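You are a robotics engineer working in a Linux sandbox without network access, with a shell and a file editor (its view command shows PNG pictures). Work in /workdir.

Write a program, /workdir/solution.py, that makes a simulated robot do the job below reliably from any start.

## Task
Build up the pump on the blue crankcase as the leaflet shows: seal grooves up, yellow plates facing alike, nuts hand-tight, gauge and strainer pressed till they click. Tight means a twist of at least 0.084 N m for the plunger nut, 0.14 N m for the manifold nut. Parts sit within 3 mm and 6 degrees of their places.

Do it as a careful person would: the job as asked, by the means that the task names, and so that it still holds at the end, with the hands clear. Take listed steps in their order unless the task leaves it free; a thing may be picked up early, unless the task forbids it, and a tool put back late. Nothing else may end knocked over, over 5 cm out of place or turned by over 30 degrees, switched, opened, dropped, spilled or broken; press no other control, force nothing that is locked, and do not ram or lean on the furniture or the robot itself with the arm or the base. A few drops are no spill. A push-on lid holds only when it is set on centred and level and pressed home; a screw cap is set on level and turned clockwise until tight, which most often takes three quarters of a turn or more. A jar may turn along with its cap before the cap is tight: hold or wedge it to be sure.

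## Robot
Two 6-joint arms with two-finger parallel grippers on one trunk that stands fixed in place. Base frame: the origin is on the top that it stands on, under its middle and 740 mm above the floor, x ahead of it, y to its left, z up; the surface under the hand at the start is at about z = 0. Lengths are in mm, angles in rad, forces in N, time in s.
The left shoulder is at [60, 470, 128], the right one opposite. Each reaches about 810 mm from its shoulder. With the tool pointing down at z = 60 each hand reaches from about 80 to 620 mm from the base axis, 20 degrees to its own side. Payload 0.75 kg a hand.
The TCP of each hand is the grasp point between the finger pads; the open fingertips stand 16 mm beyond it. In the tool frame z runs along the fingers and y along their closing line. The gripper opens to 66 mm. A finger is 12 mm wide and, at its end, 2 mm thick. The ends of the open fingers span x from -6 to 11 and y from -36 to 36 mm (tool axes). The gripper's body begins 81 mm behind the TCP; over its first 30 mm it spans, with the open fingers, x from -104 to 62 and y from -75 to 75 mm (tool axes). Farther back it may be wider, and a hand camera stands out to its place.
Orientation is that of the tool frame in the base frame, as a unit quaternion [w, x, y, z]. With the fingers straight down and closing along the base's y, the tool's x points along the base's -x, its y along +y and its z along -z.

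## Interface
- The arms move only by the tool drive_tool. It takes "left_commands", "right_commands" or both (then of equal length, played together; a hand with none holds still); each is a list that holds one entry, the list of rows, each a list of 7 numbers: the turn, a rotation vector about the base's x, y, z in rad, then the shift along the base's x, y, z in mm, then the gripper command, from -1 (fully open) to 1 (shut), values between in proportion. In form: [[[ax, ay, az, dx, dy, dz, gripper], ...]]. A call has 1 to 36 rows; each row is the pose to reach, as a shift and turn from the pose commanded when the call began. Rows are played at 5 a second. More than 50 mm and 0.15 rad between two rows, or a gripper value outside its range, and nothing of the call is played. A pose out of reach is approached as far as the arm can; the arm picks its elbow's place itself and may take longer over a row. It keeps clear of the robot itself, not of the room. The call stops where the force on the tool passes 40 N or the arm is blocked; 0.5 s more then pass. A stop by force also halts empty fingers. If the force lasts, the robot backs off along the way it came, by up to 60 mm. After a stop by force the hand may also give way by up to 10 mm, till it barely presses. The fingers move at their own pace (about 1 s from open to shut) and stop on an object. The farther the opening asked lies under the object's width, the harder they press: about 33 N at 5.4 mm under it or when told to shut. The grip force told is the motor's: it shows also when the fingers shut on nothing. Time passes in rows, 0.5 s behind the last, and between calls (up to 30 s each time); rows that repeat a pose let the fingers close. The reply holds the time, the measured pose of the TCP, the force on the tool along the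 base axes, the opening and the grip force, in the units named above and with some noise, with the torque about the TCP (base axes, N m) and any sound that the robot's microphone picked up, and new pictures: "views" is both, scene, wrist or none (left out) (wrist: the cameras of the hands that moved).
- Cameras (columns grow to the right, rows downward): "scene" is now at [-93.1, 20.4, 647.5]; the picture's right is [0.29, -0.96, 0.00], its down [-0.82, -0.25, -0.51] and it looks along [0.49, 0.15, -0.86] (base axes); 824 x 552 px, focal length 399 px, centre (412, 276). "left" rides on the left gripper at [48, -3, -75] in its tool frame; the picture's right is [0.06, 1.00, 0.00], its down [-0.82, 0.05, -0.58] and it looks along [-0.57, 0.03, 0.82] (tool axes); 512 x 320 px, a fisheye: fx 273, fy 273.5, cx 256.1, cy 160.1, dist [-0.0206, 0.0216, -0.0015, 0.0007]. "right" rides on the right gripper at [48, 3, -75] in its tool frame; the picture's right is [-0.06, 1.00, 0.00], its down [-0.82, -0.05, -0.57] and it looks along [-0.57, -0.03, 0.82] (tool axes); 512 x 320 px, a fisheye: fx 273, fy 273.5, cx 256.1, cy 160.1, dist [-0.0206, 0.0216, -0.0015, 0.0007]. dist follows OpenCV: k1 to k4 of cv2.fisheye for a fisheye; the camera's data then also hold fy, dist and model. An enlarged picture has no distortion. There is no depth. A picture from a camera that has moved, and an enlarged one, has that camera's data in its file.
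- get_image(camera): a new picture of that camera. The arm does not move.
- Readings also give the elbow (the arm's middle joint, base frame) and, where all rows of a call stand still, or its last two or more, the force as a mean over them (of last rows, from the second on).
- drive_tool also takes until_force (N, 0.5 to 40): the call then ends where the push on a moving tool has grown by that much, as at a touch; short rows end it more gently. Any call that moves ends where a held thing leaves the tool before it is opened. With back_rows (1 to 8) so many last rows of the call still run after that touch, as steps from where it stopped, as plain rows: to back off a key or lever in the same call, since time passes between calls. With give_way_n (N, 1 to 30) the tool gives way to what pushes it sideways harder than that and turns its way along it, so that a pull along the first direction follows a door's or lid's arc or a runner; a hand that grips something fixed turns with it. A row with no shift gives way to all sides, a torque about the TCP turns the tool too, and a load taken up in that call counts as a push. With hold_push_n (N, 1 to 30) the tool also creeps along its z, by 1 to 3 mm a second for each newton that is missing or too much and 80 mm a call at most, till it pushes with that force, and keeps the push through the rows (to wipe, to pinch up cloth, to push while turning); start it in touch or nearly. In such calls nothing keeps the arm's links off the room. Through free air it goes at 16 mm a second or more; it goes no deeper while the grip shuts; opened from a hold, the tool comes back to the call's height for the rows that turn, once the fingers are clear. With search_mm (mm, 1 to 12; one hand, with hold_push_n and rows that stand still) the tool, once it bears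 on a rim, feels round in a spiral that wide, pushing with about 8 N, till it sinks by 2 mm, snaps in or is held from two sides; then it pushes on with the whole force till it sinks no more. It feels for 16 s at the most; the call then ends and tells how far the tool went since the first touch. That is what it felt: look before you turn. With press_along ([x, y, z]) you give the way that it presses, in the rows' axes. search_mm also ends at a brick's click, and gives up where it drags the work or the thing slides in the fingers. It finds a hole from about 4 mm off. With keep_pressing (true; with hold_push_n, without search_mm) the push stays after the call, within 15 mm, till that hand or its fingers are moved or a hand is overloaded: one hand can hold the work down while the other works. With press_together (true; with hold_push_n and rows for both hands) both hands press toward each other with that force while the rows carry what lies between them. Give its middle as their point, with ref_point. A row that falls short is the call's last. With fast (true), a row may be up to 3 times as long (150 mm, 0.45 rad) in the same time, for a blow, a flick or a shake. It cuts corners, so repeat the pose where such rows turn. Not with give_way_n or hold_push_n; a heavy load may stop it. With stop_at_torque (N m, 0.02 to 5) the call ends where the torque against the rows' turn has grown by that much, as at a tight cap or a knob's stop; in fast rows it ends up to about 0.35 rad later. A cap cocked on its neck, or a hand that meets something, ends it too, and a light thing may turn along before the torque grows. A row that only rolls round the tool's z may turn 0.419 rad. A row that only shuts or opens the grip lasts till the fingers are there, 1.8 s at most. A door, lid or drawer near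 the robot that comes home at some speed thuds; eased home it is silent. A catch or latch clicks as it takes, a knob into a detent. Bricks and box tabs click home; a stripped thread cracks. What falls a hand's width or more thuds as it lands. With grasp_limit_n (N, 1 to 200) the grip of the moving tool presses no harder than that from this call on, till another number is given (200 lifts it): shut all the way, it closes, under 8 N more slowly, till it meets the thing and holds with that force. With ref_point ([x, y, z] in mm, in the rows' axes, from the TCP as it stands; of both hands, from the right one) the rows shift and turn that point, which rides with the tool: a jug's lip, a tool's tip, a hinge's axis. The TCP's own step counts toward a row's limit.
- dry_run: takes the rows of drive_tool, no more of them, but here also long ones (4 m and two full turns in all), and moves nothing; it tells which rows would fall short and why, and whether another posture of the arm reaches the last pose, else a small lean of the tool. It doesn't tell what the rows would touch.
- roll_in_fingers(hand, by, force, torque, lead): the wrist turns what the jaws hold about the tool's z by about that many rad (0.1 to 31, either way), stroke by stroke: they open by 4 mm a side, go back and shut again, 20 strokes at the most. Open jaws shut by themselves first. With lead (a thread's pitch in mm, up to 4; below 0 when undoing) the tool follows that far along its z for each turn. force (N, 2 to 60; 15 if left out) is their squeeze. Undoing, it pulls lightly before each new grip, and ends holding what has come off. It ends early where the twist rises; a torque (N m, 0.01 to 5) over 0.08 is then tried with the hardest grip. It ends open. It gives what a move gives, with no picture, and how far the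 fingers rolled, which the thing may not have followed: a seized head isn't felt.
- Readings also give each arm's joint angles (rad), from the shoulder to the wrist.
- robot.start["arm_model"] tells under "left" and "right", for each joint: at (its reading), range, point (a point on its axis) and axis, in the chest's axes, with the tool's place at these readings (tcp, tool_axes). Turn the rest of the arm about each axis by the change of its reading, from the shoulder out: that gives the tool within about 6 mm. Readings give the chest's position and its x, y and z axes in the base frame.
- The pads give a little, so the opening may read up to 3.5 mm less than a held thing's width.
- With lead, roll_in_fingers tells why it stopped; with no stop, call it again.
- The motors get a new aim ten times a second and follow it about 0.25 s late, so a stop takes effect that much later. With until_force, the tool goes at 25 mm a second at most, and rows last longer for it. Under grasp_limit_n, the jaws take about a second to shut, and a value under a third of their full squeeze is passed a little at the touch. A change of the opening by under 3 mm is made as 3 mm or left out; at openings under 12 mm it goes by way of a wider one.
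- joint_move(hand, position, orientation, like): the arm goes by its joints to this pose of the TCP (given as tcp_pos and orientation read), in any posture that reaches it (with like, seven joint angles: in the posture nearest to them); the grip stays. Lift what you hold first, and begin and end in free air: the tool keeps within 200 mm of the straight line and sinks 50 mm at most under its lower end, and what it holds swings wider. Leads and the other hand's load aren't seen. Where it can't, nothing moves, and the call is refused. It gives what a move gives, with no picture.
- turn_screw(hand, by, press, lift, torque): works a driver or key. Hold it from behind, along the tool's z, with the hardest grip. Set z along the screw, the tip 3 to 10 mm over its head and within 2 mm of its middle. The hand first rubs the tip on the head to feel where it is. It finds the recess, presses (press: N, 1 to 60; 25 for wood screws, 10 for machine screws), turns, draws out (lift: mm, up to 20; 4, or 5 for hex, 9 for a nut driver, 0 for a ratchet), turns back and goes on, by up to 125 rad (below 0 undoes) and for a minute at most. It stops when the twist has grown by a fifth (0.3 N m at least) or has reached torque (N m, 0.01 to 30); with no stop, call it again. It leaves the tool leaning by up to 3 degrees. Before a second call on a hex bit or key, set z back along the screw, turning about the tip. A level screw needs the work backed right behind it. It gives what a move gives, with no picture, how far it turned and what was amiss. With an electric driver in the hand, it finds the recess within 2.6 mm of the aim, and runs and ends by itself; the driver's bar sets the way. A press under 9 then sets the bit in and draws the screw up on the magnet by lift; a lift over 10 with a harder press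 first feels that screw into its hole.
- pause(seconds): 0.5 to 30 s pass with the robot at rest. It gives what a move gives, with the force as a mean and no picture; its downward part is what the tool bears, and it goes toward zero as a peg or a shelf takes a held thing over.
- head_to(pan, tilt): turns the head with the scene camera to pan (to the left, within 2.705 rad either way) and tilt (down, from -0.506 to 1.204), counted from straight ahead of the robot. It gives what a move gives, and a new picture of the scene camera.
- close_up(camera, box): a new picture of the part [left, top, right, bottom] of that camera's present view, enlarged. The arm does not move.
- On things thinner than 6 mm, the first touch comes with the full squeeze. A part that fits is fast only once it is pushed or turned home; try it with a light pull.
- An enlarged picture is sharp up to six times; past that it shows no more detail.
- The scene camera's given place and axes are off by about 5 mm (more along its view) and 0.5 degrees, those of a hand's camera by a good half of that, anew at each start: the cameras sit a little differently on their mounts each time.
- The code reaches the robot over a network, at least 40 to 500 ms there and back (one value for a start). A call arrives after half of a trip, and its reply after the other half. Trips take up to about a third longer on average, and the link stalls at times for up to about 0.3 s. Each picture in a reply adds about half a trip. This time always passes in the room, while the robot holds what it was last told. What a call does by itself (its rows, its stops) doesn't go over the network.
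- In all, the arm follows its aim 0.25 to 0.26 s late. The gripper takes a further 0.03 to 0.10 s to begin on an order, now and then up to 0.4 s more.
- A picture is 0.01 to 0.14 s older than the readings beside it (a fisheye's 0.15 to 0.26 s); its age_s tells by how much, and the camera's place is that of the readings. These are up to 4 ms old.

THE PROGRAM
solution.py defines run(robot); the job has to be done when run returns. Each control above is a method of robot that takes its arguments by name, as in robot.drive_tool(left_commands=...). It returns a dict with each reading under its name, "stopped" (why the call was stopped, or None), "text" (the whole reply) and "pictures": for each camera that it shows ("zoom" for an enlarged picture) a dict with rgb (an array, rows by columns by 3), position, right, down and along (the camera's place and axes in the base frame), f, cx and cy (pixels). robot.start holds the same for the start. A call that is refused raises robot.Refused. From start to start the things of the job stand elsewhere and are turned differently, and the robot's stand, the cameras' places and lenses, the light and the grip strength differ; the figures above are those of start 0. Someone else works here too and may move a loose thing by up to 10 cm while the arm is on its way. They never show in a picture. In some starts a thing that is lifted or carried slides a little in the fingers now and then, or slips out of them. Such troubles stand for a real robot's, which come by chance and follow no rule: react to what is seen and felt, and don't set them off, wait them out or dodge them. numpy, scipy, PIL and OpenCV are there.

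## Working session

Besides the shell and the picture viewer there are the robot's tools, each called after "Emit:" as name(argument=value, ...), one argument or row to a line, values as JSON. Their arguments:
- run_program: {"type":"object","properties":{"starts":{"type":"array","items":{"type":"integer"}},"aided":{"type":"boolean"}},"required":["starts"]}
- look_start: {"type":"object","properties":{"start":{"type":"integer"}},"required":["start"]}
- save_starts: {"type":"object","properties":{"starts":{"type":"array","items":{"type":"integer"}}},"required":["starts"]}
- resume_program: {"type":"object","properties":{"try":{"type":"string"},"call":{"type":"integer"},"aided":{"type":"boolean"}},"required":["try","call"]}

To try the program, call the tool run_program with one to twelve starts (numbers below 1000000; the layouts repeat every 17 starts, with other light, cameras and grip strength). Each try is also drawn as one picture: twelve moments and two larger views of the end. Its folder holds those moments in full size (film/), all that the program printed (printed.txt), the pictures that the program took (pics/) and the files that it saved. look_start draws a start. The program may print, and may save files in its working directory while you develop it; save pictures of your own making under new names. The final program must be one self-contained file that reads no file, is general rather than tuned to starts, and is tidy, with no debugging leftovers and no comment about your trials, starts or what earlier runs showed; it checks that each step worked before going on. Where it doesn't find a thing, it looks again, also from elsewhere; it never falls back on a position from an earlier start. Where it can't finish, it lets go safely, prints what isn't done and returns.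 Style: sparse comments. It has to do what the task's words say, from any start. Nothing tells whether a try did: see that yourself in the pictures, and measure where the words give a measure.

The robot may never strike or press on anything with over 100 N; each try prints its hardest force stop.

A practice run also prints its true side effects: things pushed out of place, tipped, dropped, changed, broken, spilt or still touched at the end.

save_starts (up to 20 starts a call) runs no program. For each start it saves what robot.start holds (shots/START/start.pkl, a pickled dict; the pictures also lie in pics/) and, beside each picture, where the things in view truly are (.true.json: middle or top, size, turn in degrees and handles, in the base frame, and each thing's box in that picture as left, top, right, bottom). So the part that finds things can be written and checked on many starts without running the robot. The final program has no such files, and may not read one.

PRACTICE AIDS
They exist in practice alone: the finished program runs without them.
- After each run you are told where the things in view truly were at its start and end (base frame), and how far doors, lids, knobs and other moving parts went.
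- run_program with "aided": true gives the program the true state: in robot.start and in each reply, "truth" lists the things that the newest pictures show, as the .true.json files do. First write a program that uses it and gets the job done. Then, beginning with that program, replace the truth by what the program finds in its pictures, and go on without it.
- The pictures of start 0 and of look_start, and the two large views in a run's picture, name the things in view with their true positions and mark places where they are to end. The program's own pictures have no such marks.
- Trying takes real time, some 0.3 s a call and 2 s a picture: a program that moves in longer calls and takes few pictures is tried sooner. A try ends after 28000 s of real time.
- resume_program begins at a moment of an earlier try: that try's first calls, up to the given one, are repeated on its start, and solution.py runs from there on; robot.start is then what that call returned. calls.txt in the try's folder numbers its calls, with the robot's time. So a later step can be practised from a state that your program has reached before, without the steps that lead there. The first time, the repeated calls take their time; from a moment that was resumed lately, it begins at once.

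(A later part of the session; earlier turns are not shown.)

```bash
cd /workdir && cat dev/p1_core.py
```

```text
"""Builds the plunger pump on the blue crankcase. Lengths in mm, angles in rad."""
import cv2
import numpy as np
from scipy.spatial.transform import Rotation

UP = np.array([0.0, 0.0, 1.0])


class Trouble(Exception):
    """A step did not work."""


# ---------------------------------------------------------------- frames

def vec(*values):
    return np.array(values, float)


def norm(v):
    return float(np.linalg.norm(v))


def unit(v):
    return v / (norm(v) + 1e-12)


def wrap(angle, period=2 * np.pi):
    return (angle + period / 2) % period - period / 2


def rot_x(a):
    return np.array([[1, 0, 0], [0, np.cos(a), -np.sin(a)], [0, np.sin(a), np.cos(a)]])


def rot_y(a):
    return np.array([[np.cos(a), 0, np.sin(a)], [0, 1, 0], [-np.sin(a), 0, np.cos(a)]])


def rot_z(a):
    return np.array([[np.cos(a), -np.sin(a), 0], [np.sin(a), np.cos(a), 0], [0, 0, 1]])


def turn(w):
    return cv2.Rodrigues(np.array(w, float))[0]


def turn_of(R):
    return Rotation.from_matrix(R).as_rotvec()


def turn_onto(a, b):
    """The least rotation that takes direction a to direction b."""
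    axis = np.cross(a, b)
    return turn(unit(axis) * np.arctan2(norm(axis), a @ b))


def frame(p=(0, 0, 0), R=np.eye(3)):
    T = np.eye(4)
    T[:3, :3], T[:3, 3] = R, p
    return T


def inv(T):
    return frame(-T[:3, :3].T @ T[:3, 3], T[:3, :3].T)


def carry(T, points):
    return np.asarray(points, float) @ T[:3, :3].T + T[:3, 3]


def shifted(T, by):
    return frame(T[:3, 3] + by, T[:3, :3])


def nudge(x):
    return frame(x[:3], turn(x[3:]))


def nudge_of(T):
    return np.r_[T[:3, 3], turn_of(T[:3, :3])]


def yaw_of(T):
    return float(np.arctan2(T[1, 0], T[0, 0]))


def tilt_of(T):
    return float(np.arccos(np.clip(T[2, 2], -1, 1)))


def facing(yaw, pitch=0.0, roll=0.0):
    """Tool axes with the fingers down and the camera looking along yaw; pitch lowers the camera's side."""
    return rot_z(yaw) @ np.diag([-1.0, 1.0, -1.0]) @ rot_y(-pitch) @ rot_x(roll)


# ---------------------------------------------------------------- shapes

class Shape:
    """Edges to look for, and the solids that may hide them."""

    def __init__(self):
        self.points, self.tangents = np.zeros((0, 3)), np.zeros((0, 3))
        self.posts, self.blocks = [], []

    def add(self, points, tangents):
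        self.points, self.tangents = np.vstack([self.points, points]), np.vstack([self.tangents, tangents])
        return self

    def ring(self, r, z, at=(0, 0), count=36):
        a = (np.arange(count) + 0.5) * 2 * np.pi / count
        c, s = np.cos(a), np.sin(a)
        return self.add(np.c_[at[0] + r * c, at[1] + r * s, z + 0 * a], np.c_[-s, c, 0 * a])

    def line(self, a, b, gap=4.0):
        a, b = np.array(a, float), np.array(b, float)
        count = max(2, round(norm(b - a) / gap))
        t = (np.arange(count)[:, None] + 0.5) / count
        return self.add(a + (b - a) * t, np.tile(unit(b - a), (count, 1)))

    def outline(self, half_x, half_y, z, corner, gap=4.0):
        for s in (-1, 1):
            self.line((s * half_x, corner - half_y, z), (s * half_x, half_y - corner, z), gap)
            self.line((corner - half_x, s * half_y, z), (half_x - corner, s * half_y, z), gap)
        return self

    def post(self, r, z0, z1, at=(0, 0), sides=0):
        """An upright cylinder; sides is the number of edge points on each flank."""
        self.posts.append((at[0], at[1], r, z0, z1, sides))
        return self

    def block(self, low, high):
        self.blocks.append((np.array(low, float), np.array(high, float)))
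        return self

    def join(self, other, at=(0, 0, 0), edges=True):
        if edges:
            self.add(other.points + at, other.tangents)
        for x, y, r, z0, z1, sides in other.posts:
            self.post(r, z0 + at[2], z1 + at[2], (x + at[0], y + at[1]), sides * edges)
        for low, high in other.blocks:
            self.block(low + at, high + at)
        return self

    def hides(self, points, eye, slack=0.25):
        ray = eye - points + 1e-9
        hidden = np.zeros(len(points), bool)
        a = (ray[:, :2] ** 2).sum(1)
        for x, y, r, z0, z1, _ in self.posts:
            off = points[:, :2] - (x, y)
            b = (off * ray[:, :2]).sum(1)
            d = b * b - a * ((off ** 2).sum(1) - (r - slack) ** 2)
            root = np.sqrt(np.maximum(d, 0))
            t0, t1 = (z0 + slack - points[:, 2]) / ray[:, 2], (z1 - slack - points[:, 2]) / ray[:, 2]
            enter = np.maximum(np.maximum((-b - root) / a, np.minimum(t0, t1)), 0)
            hidden |= (d > 0) & (np.minimum(np.minimum((root - b) / a, np.maximum(t0, t1)), 1) > enter)
        for low, high in self.blocks:
            t0, t1 = (low + slack - points) / ray, (high - slack - points) / ray
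            hidden |= np.minimum(np.maximum(t0, t1).min(1), 1) > np.maximum(np.minimum(t0, t1).max(1), 0)
        return hidden

    def edges(self, eye):
        points, tangents = [self.points], [self.tangents]
        for x, y, r, z0, z1, sides in self.posts:
            away = np.hypot(eye[0] - x, eye[1] - y)
            if sides and away > 1.5 * r:
                for s in (-1, 1):
                    a = np.arctan2(eye[1] - y, eye[0] - x) + s * np.arccos(r / away)
                    z = z0 + (z1 - z0) * (np.arange(sides) + 0.5) / sides
                    points.append(np.c_[x + r * np.cos(a) + 0 * z, y + r * np.sin(a) + 0 * z, z])
                    tangents.append(np.tile(UP, (sides, 1)))
        points, tangents = np.vstack(points), np.vstack(tangents)
        seen = ~self.hides(points, eye)
        return points[seen], tangents[seen]


# ---------------------------------------------------------------- pictures

def picture_pose(picture):
    u, _, v = np.linalg.svd(np.array([picture["right"], picture["down"], picture["along"]], float).T)
    return frame(picture["position"], u @ v)


def pick_up(image, uv):
    uv = np.atleast_2d(uv).astype(np.float32)
    flat = uv[None] if uv.ndim == 2 else uv
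    out = cv2.remap(image, flat[..., 0], flat[..., 1], cv2.INTER_LINEAR, borderMode=cv2.BORDER_REPLICATE)
    return out[0] if uv.ndim == 2 else out


def direction_field(image, floor=0.02):
    """Per pixel, the doubled edge direction, of length near 1 on a clear edge."""
    gx, gy = cv2.Sobel(image, -1, 1, 0) / 8, cv2.Sobel(image, -1, 0, 1) / 8
    xx, xy, yy = (gx * gx).sum(2), (gx * gy).sum(2), (gy * gy).sum(2)
    scale = xx + yy + floor ** 2
    return (xx - yy) / scale, 2 * xy / scale


class Fit:
    def __init__(self, pose, information, share, count):
        self.pose, self.information, self.share, self.count = pose, information, share, count


class View:
    """An undistorted picture and the pose of its camera."""

    def __init__(self, picture, pose=None):
        self.rgb = np.ascontiguousarray(picture["rgb"][..., :3])
        self.f, self.centre = picture["f"], vec(picture["cx"], picture["cy"]) - 0.5
        self.pose = picture_pose(picture) if pose is None else pose
        self.image = cv2.GaussianBlur(np.sqrt(self.rgb.astype(np.float32) / 255), (0, 0), 0.7)
        self.open = np.zeros(self.rgb.shape[:2], np.float32)
        self.open[3:-3, 3:-3] = 1

    @property
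    def eye(self):
        return self.pose[:3, 3]

    def pixels(self, local):
        return self.f * local[..., :2] / np.maximum(local[..., 2:], 1e-3) + self.centre

    def project(self, points):
        return self.pixels(carry(inv(self.pose), points))

    def onto(self, uv, z):
        ray = self.pose[:3, :3] @ np.r_[(np.asarray(uv) - self.centre) / self.f, 1]
        return self.eye + ray * (z - self.eye[2]) / ray[2]

    def shows(self, uv):
        return pick_up(self.open, uv) > 0.99

    def cover(self, points, margin=3):
        """Marks the hull of these points as hidden."""
        uv = np.clip(self.project(points), -1e4, 1e4).astype(np.int32)
        hull = cv2.convexHull(uv)
        cv2.fillConvexPoly(self.open, hull, 0)
        cv2.polylines(self.open, [hull], True, 0, 2 * margin)

    def from_above(self, image, low, size, z, cell):
        """The image as it falls on the plane z; rows run along y, columns along x."""
        K = np.array([[self.f, 0, self.centre[0]], [0, self.f, self.centre[1]], [0, 0, 1]])
        H = K @ inv(self.pose)[:3] @ np.array([[cell, 0, low[0]], [0, cell, low[1]], [0, 0, z], [0, 0, 1]])
        return cv2.warpPerspective(image, H, tuple(int(s) for s in size), flags=cv2.INTER_LINEAR | cv2.WARP_INVERSE_MAP)

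    def trace(self, shape, pose):
        """The shape's visible edge points, their pixels and the edge normals there."""
        to_camera = inv(self.pose) @ pose
        points, tangents = shape.edges(inv(to_camera)[:3, 3])
        uv = self.pixels(carry(to_camera, points))
        along = self.pixels(carry(to_camera, points + 0.01 * tangents)) - uv
        along /= np.linalg.norm(along, axis=1, keepdims=True) + 1e-12
        return points, uv, np.c_[-along[:, 1], along[:, 0]]

    def search(self, shape, pose, radius):
        """Slides the shape across the picture by up to radius mm to where its edges match best."""
        points, uv, normals = self.trace(shape, pose)
        depth = carry(inv(self.pose) @ pose, points)[:, 2].mean()
        shrink = max(1.0, self.f / depth / 1.5)
        size = (np.array(self.rgb.shape[1::-1]) / shrink).astype(int)
        scale = size / np.array(self.rgb.shape[1::-1])
        small = cv2.GaussianBlur(cv2.resize(self.image, size, interpolation=cv2.INTER_AREA), (0, 0), 0.7)
        clear = cv2.resize(self.open, size, interpolation=cv2.INTER_AREA)
        r = int(radius * self.f / depth / shrink) + 1
        fields = [np.pad(cv2.GaussianBlur(f, (0, 0), 0.8) * clear + 0.0, 2 * r + 2) for f in direction_field(small)]
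        votes = np.zeros((2 * r + 1, 2 * r + 1), np.float32)
        for (u, v), (x, y) in zip(np.round((uv + 0.5) * scale - 0.5).astype(int) + r + 2, normals):
            if 0 <= u < fields[0].shape[1] - 2 * r and 0 <= v < fields[0].shape[0] - 2 * r:
                window = np.s_[v:v + 2 * r + 1, u:u + 2 * r + 1]
                votes += (x * x - y * y) * fields[0][window] + 2 * x * y * fields[1][window]
        row, column = np.unravel_index(votes.argmax(), votes.shape)
        slide = np.r_[(vec(column, row) - r) / scale * depth / self.f, 0]
        return shifted(pose, self.pose[:3, :3] @ slide)

    def nearest_edges(self, uv, normals, reach):
        steps = np.arange(-reach - 1, reach + 1.01, 0.5)
        line = uv[:, None] + steps[None, :, None] * normals[:, None]
        across = normals[:, None, ::-1] * (1.5, -1.5)
        profile = sum(pick_up(self.image, line + k * across) for k in (-1, 0, 1)) / 3
        slope, steps = np.linalg.norm(profile[:, 2:] - profile[:, :-2], axis=2), steps[1:-1]
        peak = (slope[:, 1:-1] > slope[:, 2:]) & (slope[:, 1:-1] >= slope[:, :-2])
        merit = peak * np.minimum(slope[:, 1:-1], 0.07) * np.exp(-0.5 * (steps[1:-1] / (0.7 * reach)) ** 2)
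        k, i = np.arange(len(uv)), merit.argmax(1) + 1
        a, b, c = slope[k, i - 1], slope[k, i], slope[k, i + 1]
        offset = steps[i] + 0.25 * (a - c) / np.minimum(a - 2 * b + c, -1e-6)
        strength = np.clip((b - 0.012) / 0.03, 0, 1) * (merit.max(1) > 0)
        return np.where(strength > 0, offset, 0), strength

    def fit(self, shape, pose, spread, prior=None, reaches=(8, 5, 3, 2)):
        """Moves the pose till the shape's edges lie on the picture's; spread is the doubt about prior."""
        prior = pose if prior is None else prior
        stiffness = np.diag(1 / np.array(spread, float) ** 2)
        for reach in reaches:
            points, uv, normals = self.trace(shape, pose)
            keep = self.shows(uv) if len(uv) else []
            if np.sum(keep) < 6:
                return Fit(pose, np.zeros((6, 6)), 0.0, 0)
            points, uv, normals = points[keep], uv[keep], normals[keep]
            offset, strength = self.nearest_edges(uv, normals, reach)
            goal, soft = (uv * normals).sum(1) + offset, max(0.6, reach / 4)
            for step in range(5):
                to_camera = inv(self.pose) @ pose
                local = carry(to_camera, points)
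                miss = goal - (self.pixels(local) * normals).sum(1)
                pull = np.c_[normals, -(normals * local[:, :2]).sum(1) / local[:, 2]] * self.f / local[:, 2:]
                pull = pull @ to_camera[:3, :3]
                J = np.c_[pull, np.cross(points, pull)]
                weight = strength / (1 + (miss / (soft * max(1, 3 - step))) ** 2) / (2 * soft) ** 2
                information = J.T @ (J * weight[:, None])
                gradient = J.T @ (weight * miss) + stiffness @ nudge_of(inv(pose) @ prior)
                pose = pose @ nudge(np.linalg.solve(information + stiffness, gradient))
        matched = strength * (np.abs(miss) < 1.2)
        return Fit(pose, information, float(matched.mean()), float(matched.sum()))
```

```bash
cd /workdir && cat dev/p3_arm.py
```

```text
# ---------------------------------------------------------------- arms

UPPER_ARM, ELBOW_OFFSET, FOREARM, HAND = 305.85, 0.19596, 300.0, 199.8
JOINT_LOW = vec(-3.0, -1.75, 0.42, -2.6, 0.25, -2.93)
JOINT_HIGH = vec(3.0, 1.17, 3.0, 2.6, 2.12, 2.93)
JOINT_STIFFNESS = vec(50, 135, 170, 65, 80, 17) * 1000   # N mm / rad
JOINT_STICTION = vec(6, 11, 6, 2.5, 3, 5.5) / 1000       # how far a joint trails its aim
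TIP = 16.0
WIDEST = 66.0
# One finger's cross-sections from tip to root: z, x from, x to, y from, y to (y outward from its pad).
FINGER = ((16, 1, 11, 0, 2.5), (-17, -11, 18, 4, 17), (-31, -16, 21, 5, 22), (-48, -23, 31, 6, 27), (-67, -23, 31, 6, 27))


def finger_corners(width, side, sections):
    return np.array([(x, side * (width / 2 + y), z) for z, x0, x1, y0, y1 in sections for x in (x0, x1) for y in (y0, y1)])


def finger_edges(width):
    shape = Shape()
    for side in (-1, 1):
        def at(x, y, z):
            return x, side * (width / 2 + y), z
        shape.line(at(11, 2.5, 16), at(15.2, 11.3, -4), 1.0)
        shape.line(at(11, 0, 16), at(2, 0, 16), 0.7)
        shape.line(at(2, 0, 16), at(-6, 2.5, -4), 1.0)
    return shape


class Arm:
    """One arm: its kinematics, their calibration by the hand camera, and moves that allow for stiction."""

    def __init__(self, link, name):
        self.link, self.name = link, name
        self.sign = -1 if name == "left" else 1
        self.shoulder = vec(60, -470 * self.sign, 128)
        s = -self.sign
        axes = np.array([[0.0594 * s, 0.9982, 0.0009 * s], [-0.8168, 0.0491 * s, -0.5748], [-0.5738, 0.0334 * s, 0.8183]])
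        self.mount = picture_pose(dict(position=(47.55, -2.82 * s, -74.97), right=axes[0], down=axes[1], along=axes[2]))
        self.lens = link.robot.start["pictures"][name]
        # Joint zeros, joint flex, camera mount (shift, turn), shoulder place.
        self.errors = np.zeros(19)
        self.doubt = np.diag(np.r_[[0.025] * 6, [0.003] * 2, [0.006] * 2, [2.5] * 3, [0.005] * 3, 6, 6, 3] ** 2)
        self.stiction = JOINT_STICTION.copy()
        self.grip = -1.0
        self.read()
        self.aim = self.q.copy()

    # Kinematics as the readings have them.

    def forward(self, q):
        swing = rot_z(self.sign * q[0])
        forearm = swing @ rot_y(q[1] + q[2])
        R = forearm @ rot_z(self.sign * q[3]) @ rot_y(q[4]) @ rot_z(self.sign * q[5])
        wrist = self.shoulder + swing @ rot_y(q[1] + ELBOW_OFFSET)[:, 2] * UPPER_ARM + forearm[:, 2] * FOREARM
        return frame(wrist + R[:, 2] * HAND, R)

    def inverse(self, T):
        """Joint angles for a pose; out of reach, those of the stretched arm."""
        w = T[:3, 3] - T[:3, 2] * HAND - self.shoulder
        bend = np.arccos(np.clip((w @ w - UPPER_ARM ** 2 - FOREARM ** 2) / (2 * UPPER_ARM * FOREARM), -1, 1))
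        lean = np.arctan2(np.hypot(w[0], w[1]), w[2])
        lean -= np.arctan2(FOREARM * np.sin(bend), UPPER_ARM + FOREARM * np.cos(bend))
        swing = np.arctan2(w[1], w[0])
        M = (rot_z(swing) @ rot_y(lean + bend)).T @ T[:3, :3]
        return vec(self.sign * swing, lean - ELBOW_OFFSET, bend + ELBOW_OFFSET, self.sign * np.arctan2(M[1, 2], M[0, 2]),
                   np.arccos(np.clip(M[2, 2], -1, 1)), self.sign * np.arctan2(M[2, 1], -M[2, 0]))

    def jacobian(self, q):
        T = self.forward(q)
        moved = [self.forward(q + 1e-5 * e) for e in np.eye(6)]
        return np.array([np.r_[M[:3, 3] - T[:3, 3], turn_of(M[:3, :3] @ T[:3, :3].T)] for M in moved]).T / 1e-5

    # Kinematics with the errors found so far.

    def slip(self, q, errors):
        forearm = rot_y(q[1] + q[2])
        wrist = forearm @ rot_z(self.sign * q[3])
        moment = np.cross((wrist @ rot_y(q[4]))[:, 2], -0.9 * UP)
        elbow = moment[1] + 4.7 * np.sin(q[1] + q[2])
        load = vec(elbow + 8.2 * np.sin(q[1] + ELBOW_OFFSET), elbow, self.sign * moment @ forearm[:, 2], moment @ wrist[:, 1])
        return errors[:6] + np.r_[0, errors[6:10] * load, 0]

    def tool(self, q=None, errors=None):
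        q, errors = self.q if q is None else q, self.errors if errors is None else errors
        return shifted(self.forward(q + self.slip(q, errors)), errors[16:])

    def camera(self, q=None, errors=None):
        errors = self.errors if errors is None else errors
        return self.tool(q, errors) @ shifted(self.mount, errors[10:13]) @ frame(R=turn(errors[13:16]))

    def joints(self, T):
        q = self.inverse(shifted(T, -self.errors[16:]))
        return q - self.slip(q - self.slip(q, self.errors), self.errors)

    def reaches(self, T, spare=0.0):
        q = self.joints(T)
        return bool(np.all(q > JOINT_LOW + spare) and np.all(q < JOINT_HIGH - spare))

    def learn(self, predict, seen, information, floor):
        """Kalman update from a thing's pose in the camera; predict gives that pose for a set of errors."""
        noise = np.linalg.inv(information + 1e-4 * np.eye(6)) + np.diag(np.array(floor, float) ** 2)
        errors = self.errors
        for _ in range(2):
            miss = nudge_of(inv(seen) @ predict(errors))
            H = np.array([nudge_of(inv(seen) @ predict(errors + 1e-5 * e)) - miss for e in np.eye(19)]).T / 1e-5
            gain = self.doubt @ H.T @ np.linalg.inv(H @ self.doubt @ H.T + noise)
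            errors = self.errors + gain @ (H @ (errors - self.errors) - miss)
        self.errors, self.doubt = errors, self.doubt - gain @ H @ self.doubt

    # Readings.

    def reading(self, what):
        return self.link.reply[f"{self.name}_{what}"]

    def read(self):
        """Joint angles, refined by the finer reading of the tool's pose."""
        q = np.delete(np.array(self.reading("joint angles"), float), 2)
        w, x, y, z = self.reading("orientation")
        T, weight = self.forward(q), vec(10, 10, 10, 1000, 1000, 1000)
        miss = np.r_[self.reading("tcp_pos") - T[:3, 3], turn_of(Rotation.from_quat([x, y, z, w]).as_matrix() @ T[:3, :3].T)]
        A = np.vstack([self.jacobian(q) * weight[:, None], 1000 * np.eye(6)])
        self.q = q + np.linalg.lstsq(A, np.r_[miss * weight, np.zeros(6)], rcond=None)[0]
        self.width = float(self.reading("gripper_width"))

    def look(self, point, radius):
        """An enlarged hand picture that holds the ball of this radius round the point."""
        x, y, z = carry(inv(self.camera()), point)
        off_axis = np.arctan2(np.hypot(x, y), z)
        u, v = vec(self.lens["cx"], self.lens["cy"]) + self.lens["f"] * off_axis * unit(vec(x, y))
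        rows, columns = self.lens["rgb"].shape[:2]
        half = np.clip(self.lens["f"] * np.arctan2(radius, norm((x, y, z))) + max(0, -v), 42, 215)
        u, v = np.clip(u, half, columns - half), np.clip(v, 4, rows - 4)
        box = [int(u - half), int(v - 4), int(u + half), int(v + 4)]
        picture = self.link.robot.close_up(camera=self.name, box=box)["pictures"]["zoom"]
        q = self.inverse(picture_pose(picture) @ inv(self.mount))
        view = View(picture, self.camera(q))
        view.q, view.tool = q, self.tool(q)
        return view

    def mask_fingers(self, view, width=None):
        for side in (-1, 1):
            for k in range(3):
                corners = finger_corners(self.width if width is None else width, side, FINGER[k:k + 2])
                view.cover(carry(view.tool, corners), margin=int(3 + view.f / 150))

    # Motion.

    def play(self, aims, grips=None, **options):
        """Plays joint aims as rows of drive_tool. Returns why it was stopped, if it was."""
        grips = [self.grip] * len(aims) if grips is None else grips
        while aims:
            start, rows = self.forward(self.aim), []
            for aim, grip in zip(aims[:36], grips):
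                T = self.forward(aim)
                w = turn_of(T[:3, :3] @ start[:3, :3].T)
                rows.append([*map(float, w), *map(float, T[:3, 3] - start[:3, 3]), float(grip)])
                if norm(w) > 2.8:
                    break
            self.link.call("drive_tool", **{f"{self.name}_commands": [rows]}, views="none", **options)
            self.aim, self.grip = aims[len(rows) - 1], grips[len(rows) - 1]
            aims, grips = aims[len(rows):], grips[len(rows):]
            if self.link.reply.get("stopped"):
                self.aim = self.q.copy()
                return self.link.reply["stopped"]
        return None

    def path(self, start, goal, count):
        """Joint angles along a straight line of the TCP, with the wrist rolling the way its joint allows."""
        first, last = self.joints(start), self.joints(goal)
        swing = turn_of(turn_onto(start[:3, 2], goal[:3, 2]))
        path = []
        for t in np.atleast_1d(count):
            q = self.joints(frame(start[:3, 3] + t * (goal[:3, 3] - start[:3, 3]), turn(t * swing) @ start[:3, :3]))
            q[5] = first[5] + t * (last[5] - first[5])
            path.append(q)
        return path

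    def steps(self, start, goal, pace, ease):
        far = max(norm(goal[:3, 3] - start[:3, 3]) / pace, np.abs(self.joints(goal) - self.joints(start)).max() / 0.1)
        t = np.arange(1, int(np.ceil(far * (1.3 if ease else 1))) + 1 + ease) / (np.ceil(far * (1.3 if ease else 1)) + ease)
        return t - 0.6 * np.sin(2 * np.pi * t) / (2 * np.pi) if ease else t

    def spaced(self, aims):
        """Adds rows in between wherever two aims lie too far apart for one row."""
        out, last = [], self.aim
        for aim in aims:
            step = nudge_of(inv(self.forward(last)) @ self.forward(aim))
            count = int(max(norm(step[:3]) / 45, norm(step[3:]) / 0.135, np.abs(aim - last).max() / 0.2)) + 1
            out += [last + (aim - last) * k / count for k in range(1, count + 1)]
            last = aim
        return out

    def move(self, *goals, pace=32.0, rest=0, width=None, free=True, **options):
        """Moves through poses on straight lines. With free, nothing is touched and the joints' lag is learnt."""
        path, start, before = [], self.tool(), self.q.copy()
        for goal in goals:
            path += self.path(start, goal, self.steps(start, goal, pace, ease=pace > 10))
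            start = goal
        aims, way, last = [], np.zeros(6), before.copy()
        for q, ahead in zip(path, path[2:] + path[-1:] * 2):
            moving = np.abs(ahead - last) > 0.0008
            way, last = np.where(moving, np.sign(ahead - last), way), np.where(moving, q, last)
            aims.append(q + way * self.stiction)
        aims = self.spaced(aims) + aims[-1:] * rest
        stopped = self.play(aims, None if width is None else [1 - 2 * width / WIDEST] * len(aims), **options)
        if free and not stopped:
            followed = (self.q - before) * way > 0.0015
            followed |= np.abs(path[-1] - before) > 0.03
            trust = np.where(np.abs(self.q - path[-1]) > 0.008, 0.9, 0.5)
            inside = np.clip(self.aim, self.q - 0.7 * self.stiction, self.q + 0.7 * self.stiction)
            self.aim = np.where(followed, self.aim + trust * (self.q + way * self.stiction - self.aim), inside)
        return stopped

    def settle(self, goal, across=0.6, along=1.2, point=(0, 0, TIP), tries=7):
        """Repeats the move till a point of the tool is this near its goal, level and in height."""
        for _ in range(tries):
            miss = carry(self.tool(), point) - carry(goal, point)
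            twist = norm(nudge_of(inv(goal) @ self.tool())[3:])
            if norm(miss[:2]) < across and abs(miss[2]) < along and twist < 0.012:
                return True
            if self.move(goal, pace=4):
                break
        return False

    def jaws(self, width, rows=1, **options):
        self.play([self.aim] * rows, [np.clip(1 - 2 * width / WIDEST, -1, 1)] * rows, **options)


class Link:
    """The robot, its latest readings and its two arms."""

    def __init__(self, robot):
        self.robot, self.reply = robot, robot.start
        self.arms = [Arm(self, "left"), Arm(self, "right")]

    def call(self, control, **arguments):
        self.reply = getattr(self.robot, control)(**arguments)
        for arm in self.arms:
            arm.read()
        return self.reply
```

```bash
cd /workdir && cat dev/lib0.py dev/e5.py tmp/mk.py; cat runs/010_start0/calls.txt | head -20; ls runs/002_start0 runs/010_start0; cat shots/0/pics/000_scene.true.json | head -c 1500
```

```text
import numpy as np, time, pickle
from scipy.spatial.transform import Rotation as Rot
np.set_printoptions(precision=2, suppress=True, linewidth=200)
def R_of(q): return Rot.from_quat([q[1],q[2],q[3],q[0]]).as_matrix()
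def rz(a): c,s=np.cos(a),np.sin(a); return np.array([[c,-s,0],[s,c,0],[0,0,1.]])
def ry(a): c,s=np.cos(a),np.sin(a); return np.array([[c,0,s],[0,1.,0],[-s,0,c]])
def rx(a): c,s=np.cos(a),np.sin(a); return np.array([[1.,0,0],[0,c,-s],[0,s,c]])
def down(yaw): return rz(yaw)@np.diag([-1.,1,-1])
def rv(R): return Rot.from_matrix(R).as_rotvec()
def rm(w): return Rot.from_rotvec(w).as_matrix()
L1,A1,L2,L3=305.85,0.19596,300.0,199.8
def fk(h,q):
    s=-1 if h=='left' else 1
    R1=rz(s*q[0]); p=np.array([60,-470*s,128.])+R1@ry(q[1]+A1)[:,2]*L1
    R3=R1@ry(q[1]+q[2]); p=p+R3[:,2]*L2
    R=R3@rz(s*q[3])@ry(q[4])@rz(s*q[5])
    return p+R[:,2]*L3,R
def ik(h,p,R):
    s=-1 if h=='left' else 1
    w=p-R[:,2]*L3-np.array([60,-470*s,128.]); r=np.hypot(w[0],w[1]); D=np.linalg.norm(w)
    c=(D*D-L1*L1-L2*L2)/(2*L1*L2)
    if abs(c)>1: return None
    e=np.arccos(c); a=np.arctan2(r,w[2])-np.arctan2(L2*np.sin(e),L1+L2*c)
    q1=s*np.arctan2(w[1],w[0]); q2=a-A1; q3=e+A1
    M=(rz(s*q1)@ry(q2+q3)).T@R
    return np.array([q1,q2,q3,s*np.arctan2(M[1,2],M[0,2]),np.arccos(np.clip(M[2,2],-1,1)),s*np.arctan2(M[2,1],-M[2,0])])
class Bot:
    def __init__(s,robot):
        s.robot=robot; s.r=robot.start; s.cmd={h:s.pose(h) for h in ('left','right')}; s.g={'left':-1,'right':-1}; s.log=[]
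    def pose(s,h): return np.array(s.r[h+'_tcp_pos']), R_of(s.r[h+'_orientation'])
    def q(s,h): return np.delete(np.array(s.r[h+'_joint angles']),2)
    def rows(s,h,poses,g=None,views='none',**kw):
        p0,R0=s.cmd[h]
        if g is not None: s.g[h]=g
        rows=[[*rv(R@R0.T),*(p-p0),s.g[h]] for p,R in poses]
        s.r=s.robot.drive_tool(**{h+'_commands':[np.array(rows).tolist()]},views=views,**kw)
        s.cmd[h]=poses[-1]
        if s.r['stopped']: print('STOP',s.r['stopped'])
        return s.r
    def move(s,h,p,R,g=None,step=30,**kw):
        p0,R0=s.cmd[h]; d=np.array(p)-p0; w=rv(R@R0.T)
        n=int(max(1,np.ceil(np.linalg.norm(d)/step),np.ceil(np.linalg.norm(w)/0.12)))
        return s.rows(h,[(p0+d*k/n,rm(w*k/n)@R0) for k in range(1,n+1)],g,**kw)
    def rec(s,h,**kw):
        s.log.append(dict(h=h,cmd=s.cmd[h],pose=s.pose(h),q=s.q(h),F=s.r[h+'_wrist_force'],T=s.r[h+'_wrist_torque'],t=s.r['time'],w=s.r[h+'_gripper_width'],**kw))
    def save(s): pickle.dump(s.log,open('log.pkl','wb'))
def cam_of(pic):
    R=np.array([pic['right'],pic['down'],pic['along']],float).T
    u,_,v=np.linalg.svd(R); return np.array(pic['position'],float),u@v
def proj(pic,P,pose=None):
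    c,R=pose or cam_of(pic); X=(np.asarray(P,float)-c)@R
    if 'dist' in pic:
        r=np.hypot(X[...,0],X[...,1])+1e-9; t=np.arctan2(r,X[...,2]); k=pic['dist']
        td=t*(1+k[0]*t**2+k[1]*t**4+k[2]*t**6+k[3]*t**8)
        return np.stack([pic['f']*td*X[...,0]/r+pic['cx'],pic['fy']*td*X[...,1]/r+pic['cy']],-1)
    return pic['f']*X[...,:2]/X[...,2:]+[pic['cx'],pic['cy']]
def back(pic,uv,z):
    c,R=cam_of(pic); d=R@np.array([(uv[0]-pic['cx'])/pic['f'],(uv[1]-pic['cy'])/pic['f'],1]); return c+d*(z-c[2])/d[2]
def loadpic(f):
    import json,cv2
    p=json.load(open(f+'.json')); p['rgb']=cv2.imread(f+'.png')[:,:,::-1].copy(); return p
def tool(yaw,tilt=0,roll=0): return down(yaw)@ry(tilt)@rx(roll)
def hand_pic(b,h):
    p0=b.robot.start['pictures'][h]; c,Rc=cam_of(p0); t0=np.array(b.robot.start[h+'_tcp_pos']); R0=R_of(b.robot.start[h+'_orientation'])
    p,R=b.pose(h); return p0,(p+R@R0.T@(c-t0),R@R0.T@Rc)
def zoom(b,h,P,hw):
    p0,pose=hand_pic(b,h); u,v=proj(p0,P,pose); u=np.clip(u,hw,512-hw); v=np.clip(v,4,316)
    r=b.robot.close_up(camera=h,box=[int(u-hw),int(v-4),int(u+hw),int(v+4)]); b.r=r if h+'_tcp_pos' in r else b.r
    p=dict(r['pictures']['zoom']); b.rec(h,pic=p,P=P,truth=r.get('truth')); return p
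def reach(h,p,R):
    q=ik(h,np.array(p,float),R); return q is not None and q[2]>0.35 and abs(q[5])<2.9 and q[4]<2.15 and abs(q[3])<2
def jmove(b,h,p,R,g=None):
    q0=ik(h,*b.cmd[h]); q1=ik(h,np.array(p,float),R); n=int(max(2,np.abs(q1-q0).max()/.06))
    ps=[fk(h,q0+(q1-q0)*k/n) for k in range(1,n+1)]+[fk(h,q1)]*2
    for k in range(0,len(ps),36): b.rows(h,ps[k:k+36],g)
def szoom(b,P,f):
    p=b.robot.get_image(camera='scene')['pictures']['scene'] if not hasattr(b,'sp') else b.sp; b.sp=p
    u,v=proj(p,P); w=412*p['f']/f; hh=276*p['f']/f
    r=b.robot.close_up(camera='scene',box=[max(0,int(u-w)),max(0,int(v-hh)),min(824,int(u+w)),min(552,int(v+hh))]); b.rec('left',pic=dict(r['pictures']['zoom']),P=P)
def run(robot):
    b=Bot(robot); h='left'
    robot.head_to(pan=0.2,tilt=1.0)
    for P in ([193,194,30],[136,138,10],[258,-111,8],[278,363,15],[317,377,6],[424,362,15],[453,-75,26],[294,-183,6],[0,0,30],[60,470,50]): szoom(b,np.array(P,float),2400 if P[0]>100 else 1200)
    P=np.array([200,-20,330.]); v=P-[-90,15,650]; v[1]=0; v/=np.linalg.norm(v); z=np.array([0,-1.,0])
    for x,g in ((-v,-1),(-v,0),(np.cross(v,z),0)):
        R=np.c_[x,np.cross(z,x),z]; print(ik(h,P,R)); jmove(b,h,P,R,g); b.rows(h,[b.cmd[h]]*3); szoom(b,P+[0,70,0],1300)
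    jmove(b,h,[250,300,300],down(0),-1)
    for P,yaw,tilt in (([136,138,10],-2.2,-.6),([193,194,25],-1.4,-.7),([317,377,6],-.5,-.5),([74,136,6],-2,-.5),([182,28,5],-1.3,-.3),([278,363,15],-.3,-.5)):
        P=np.array(P,float); R=tool(yaw,tilt); p=P-R@np.array([-.2,0,1])*(95 if P[2]>20 else 70); print(p,R[:,2],ik(h,p,R))
        jmove(b,h,[*b.cmd[h][0][:2],200],b.cmd[h][1]); jmove(b,h,[*p[:2],200],R); b.move(h,p,R); b.rows(h,[b.cmd[h]]*2); zoom(b,h,P,70)
    b.save()
import sys, cv2, numpy as np
# usage: mk.py out cols height files...
out=sys.argv[1]; cols=int(sys.argv[2]); H=int(sys.argv[3]); fs=sys.argv[4:]
ims=[]
for f in fs:
    im=cv2.imread(f); s=H/im.shape[0]
    im=cv2.resize(im,None,fx=s,fy=s,interpolation=cv2.INTER_AREA if s<1 else cv2.INTER_CUBIC)
    cv2.putText(im,f.split('/')[-1][:-4],(3,12),0,0.45,(0,255,255),1)
    ims.append(im)
rows=[np.hstack([i[:H] for i in ims[k:k+cols]]) for k in range(0,len(ims),cols)]
W=max(r.shape[1] for r in rows)
cv2.imwrite(out,np.vstack([np.pad(r,((0,0),(0,W-r.shape[1]),(0,0))) for r in rows]))
1 1.1 s head_to
2 1.3 s get_image
3 1.4 s close_up
4 1.4 s close_up
5 1.6 s close_up
6 1.7 s close_up
7 1.8 s close_up
8 1.9 s close_up
9 1.9 s close_up
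10 2.0 s close_up
11 2.1 s close_up
12 2.2 s close_up
13 10.1 s drive_tool
14 11.0 s drive_tool
15 12.2 s drive_tool
16 12.2 s close_up
17 14.0 s drive_tool
18 15.1 s drive_tool
19 15.2 s close_up
20 21.4 s drive_tool
runs/002_start0:
a.png
b.png
c.png
calls.txt
d.png
e.png
f.png
film
film.png
g.png
h.png
i.png
j.png
k.png
l.png
pics
printed.txt
solution.py

runs/010_start0:
calls.txt
film
film.png
log.pkl
pics
printed.txt
solution.py
{"time_s": 0.0, "things": [{"name": "oil seal", "centre": [114.0, 195.0, 4.0], "size": [24.0, 24.0, 9.0], "yaw": 106.0, "tilt": 0, "foot_top_z": [0.0, 9.0], "box": [338, 329, 353, 343]}, {"name": "ceramic plunger", "centre": [358.0, 158.0, 15.0], "size": [16.0, 16.0, 30.0], "yaw": -38.0, "tilt": 0, "foot_top_z": [0.0, 30.0], "box": [403, 222, 411, 235]}, {"name": "seal housing", "centre": [74.0, 136.0, 6.0], "size": [28.0, 28.0, 12.0], "yaw": 48.0, "tilt": 0, "foot_top_z": [0.0, 12.0], "box": [361, 358, 378, 377]}, {"name": "water seal", "centre": [320.0, -45.0, 5.0], "size": [24.0, 24.0, 9.0], "yaw": -178.0, "tilt": 0, "foot_top_z": [0.0, 9.0], "box": [497, 267, 511, 280]}, {"name": "oil seal", "centre": [118.0, 340.0, 4.0], "size": [24.0, 24.0, 9.0], "yaw": 164.0, "tilt": 0, "foot_top_z": [0.0, 9.0], "box": [264, 305, 278, 319]}, {"name": "ceramic plunger", "centre": [278.0, 363.0, 15.0], "size": [16.0, 16.0, 30.0], "yaw": -100.0, "tilt": 0, "foot_top_z": [0.0, 30.0], "box": [290, 228, 302, 244]}, {"name": "seal housing", "centre": [430.0, 104.0, 6.0], "size": [28.0, 28.0, 12.0], "yaw": -146.0, "tilt": 0, "foot_top_z": [0.0, 12.0], "box": [436, 205, 450, 219]}, {"name": "water seal", "centre": [182.0, 28.0, 5.0], "size": [24.0, 24.0, 9.0], "yaw": -80.0, "tilt": 0, "foot_top_z": [0.0, 9.0], "box": [441, 321, 455, 335]}, {"name": "oil seal",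 "centre": [363.0, 287.0, 4.0], "size": [24.0, 24.0, 9.0], "yaw": -81.0, "tilt": 0, "foot_top_z": [0.0, 9.0], "box": [343, 210, 352, 222]
```

View /workdir/start0/pics/000_scene.png

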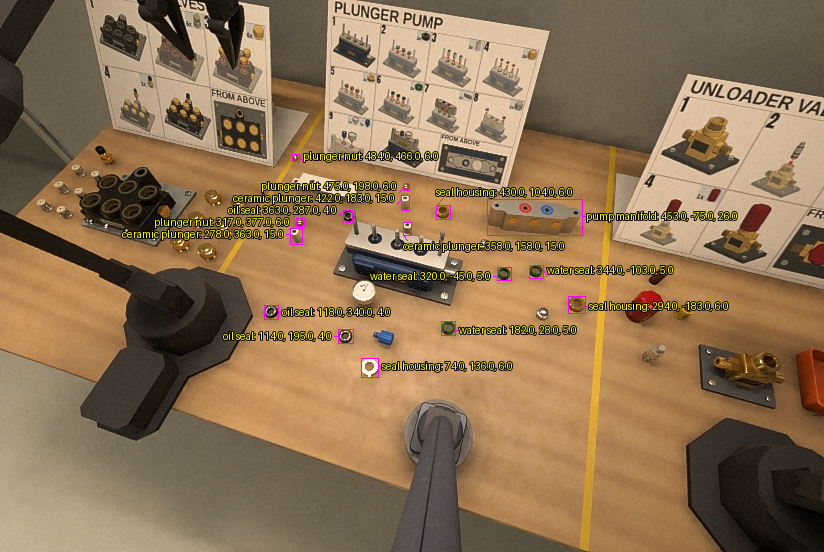

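```bash
cd /workdir && python tmp/mk.py tmp/o.png 3 400 runs/002_start0/{a,b,c,d,e,f,g,h,i,j,k,l}.png && ls runs/010_start0/pics | head -50
```

```text
000_left.json
000_left.png
000_right.json
000_right.png
000_scene.json
000_scene.png
001_scene.json
001_scene.png
002_scene.json
002_scene.png
003_zoom.json
003_zoom.png
004_zoom.json
004_zoom.png
005_zoom.json
005_zoom.png
006_zoom.json
006_zoom.png
007_zoom.json
007_zoom.png
008_zoom.json
008_zoom.png
009_zoom.json
009_zoom.png
010_zoom.json
010_zoom.png
011_zoom.json
011_zoom.png
012_zoom.json
012_zoom.png
017_zoom.json
017_zoom.png
021_zoom.json
021_zoom.png
025_zoom.json
025_zoom.png
035_zoom.json
035_zoom.png
042_zoom.json
042_zoom.png
048_zoom.json
048_zoom.png
055_zoom.json
055_zoom.png
061_zoom.json
061_zoom.png
067_zoom.json
067_zoom.png
```

View /workdir/tmp/o.png

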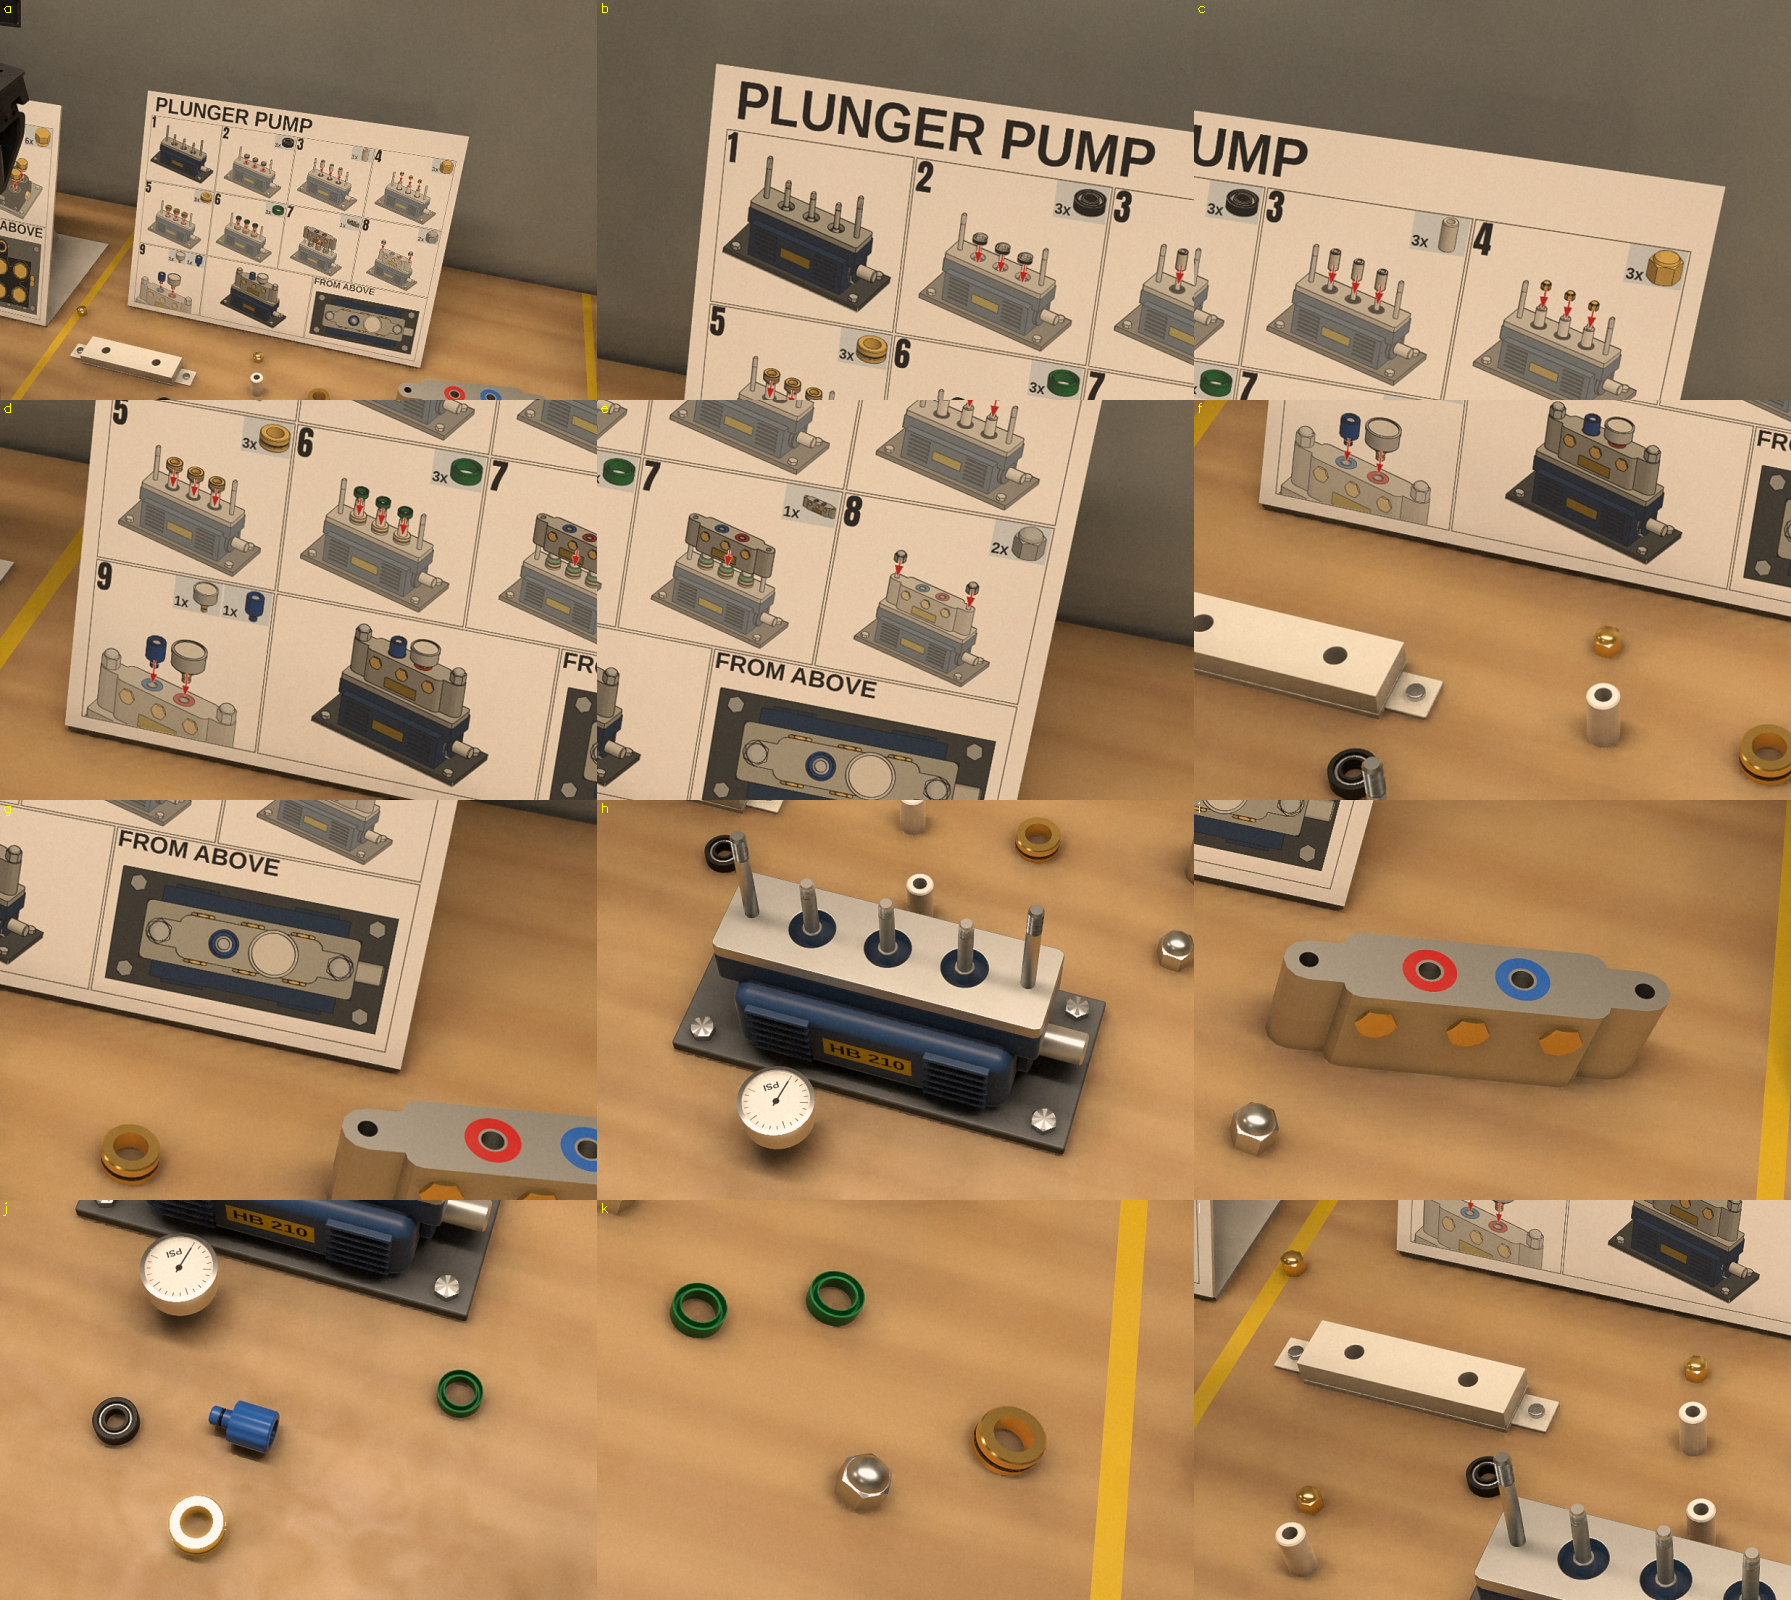

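```bash
cd /workdir && python tmp/mk.py tmp/o.png 4 330 runs/010_start0/pics/0{03,04,05,06,07,08,09,10}_zoom.png && python tmp/mk.py tmp/o2.png 3 440 runs/010_start0/pics/0{35,42,48,55,61,67}_zoom.png
```

```text
(no output)
```

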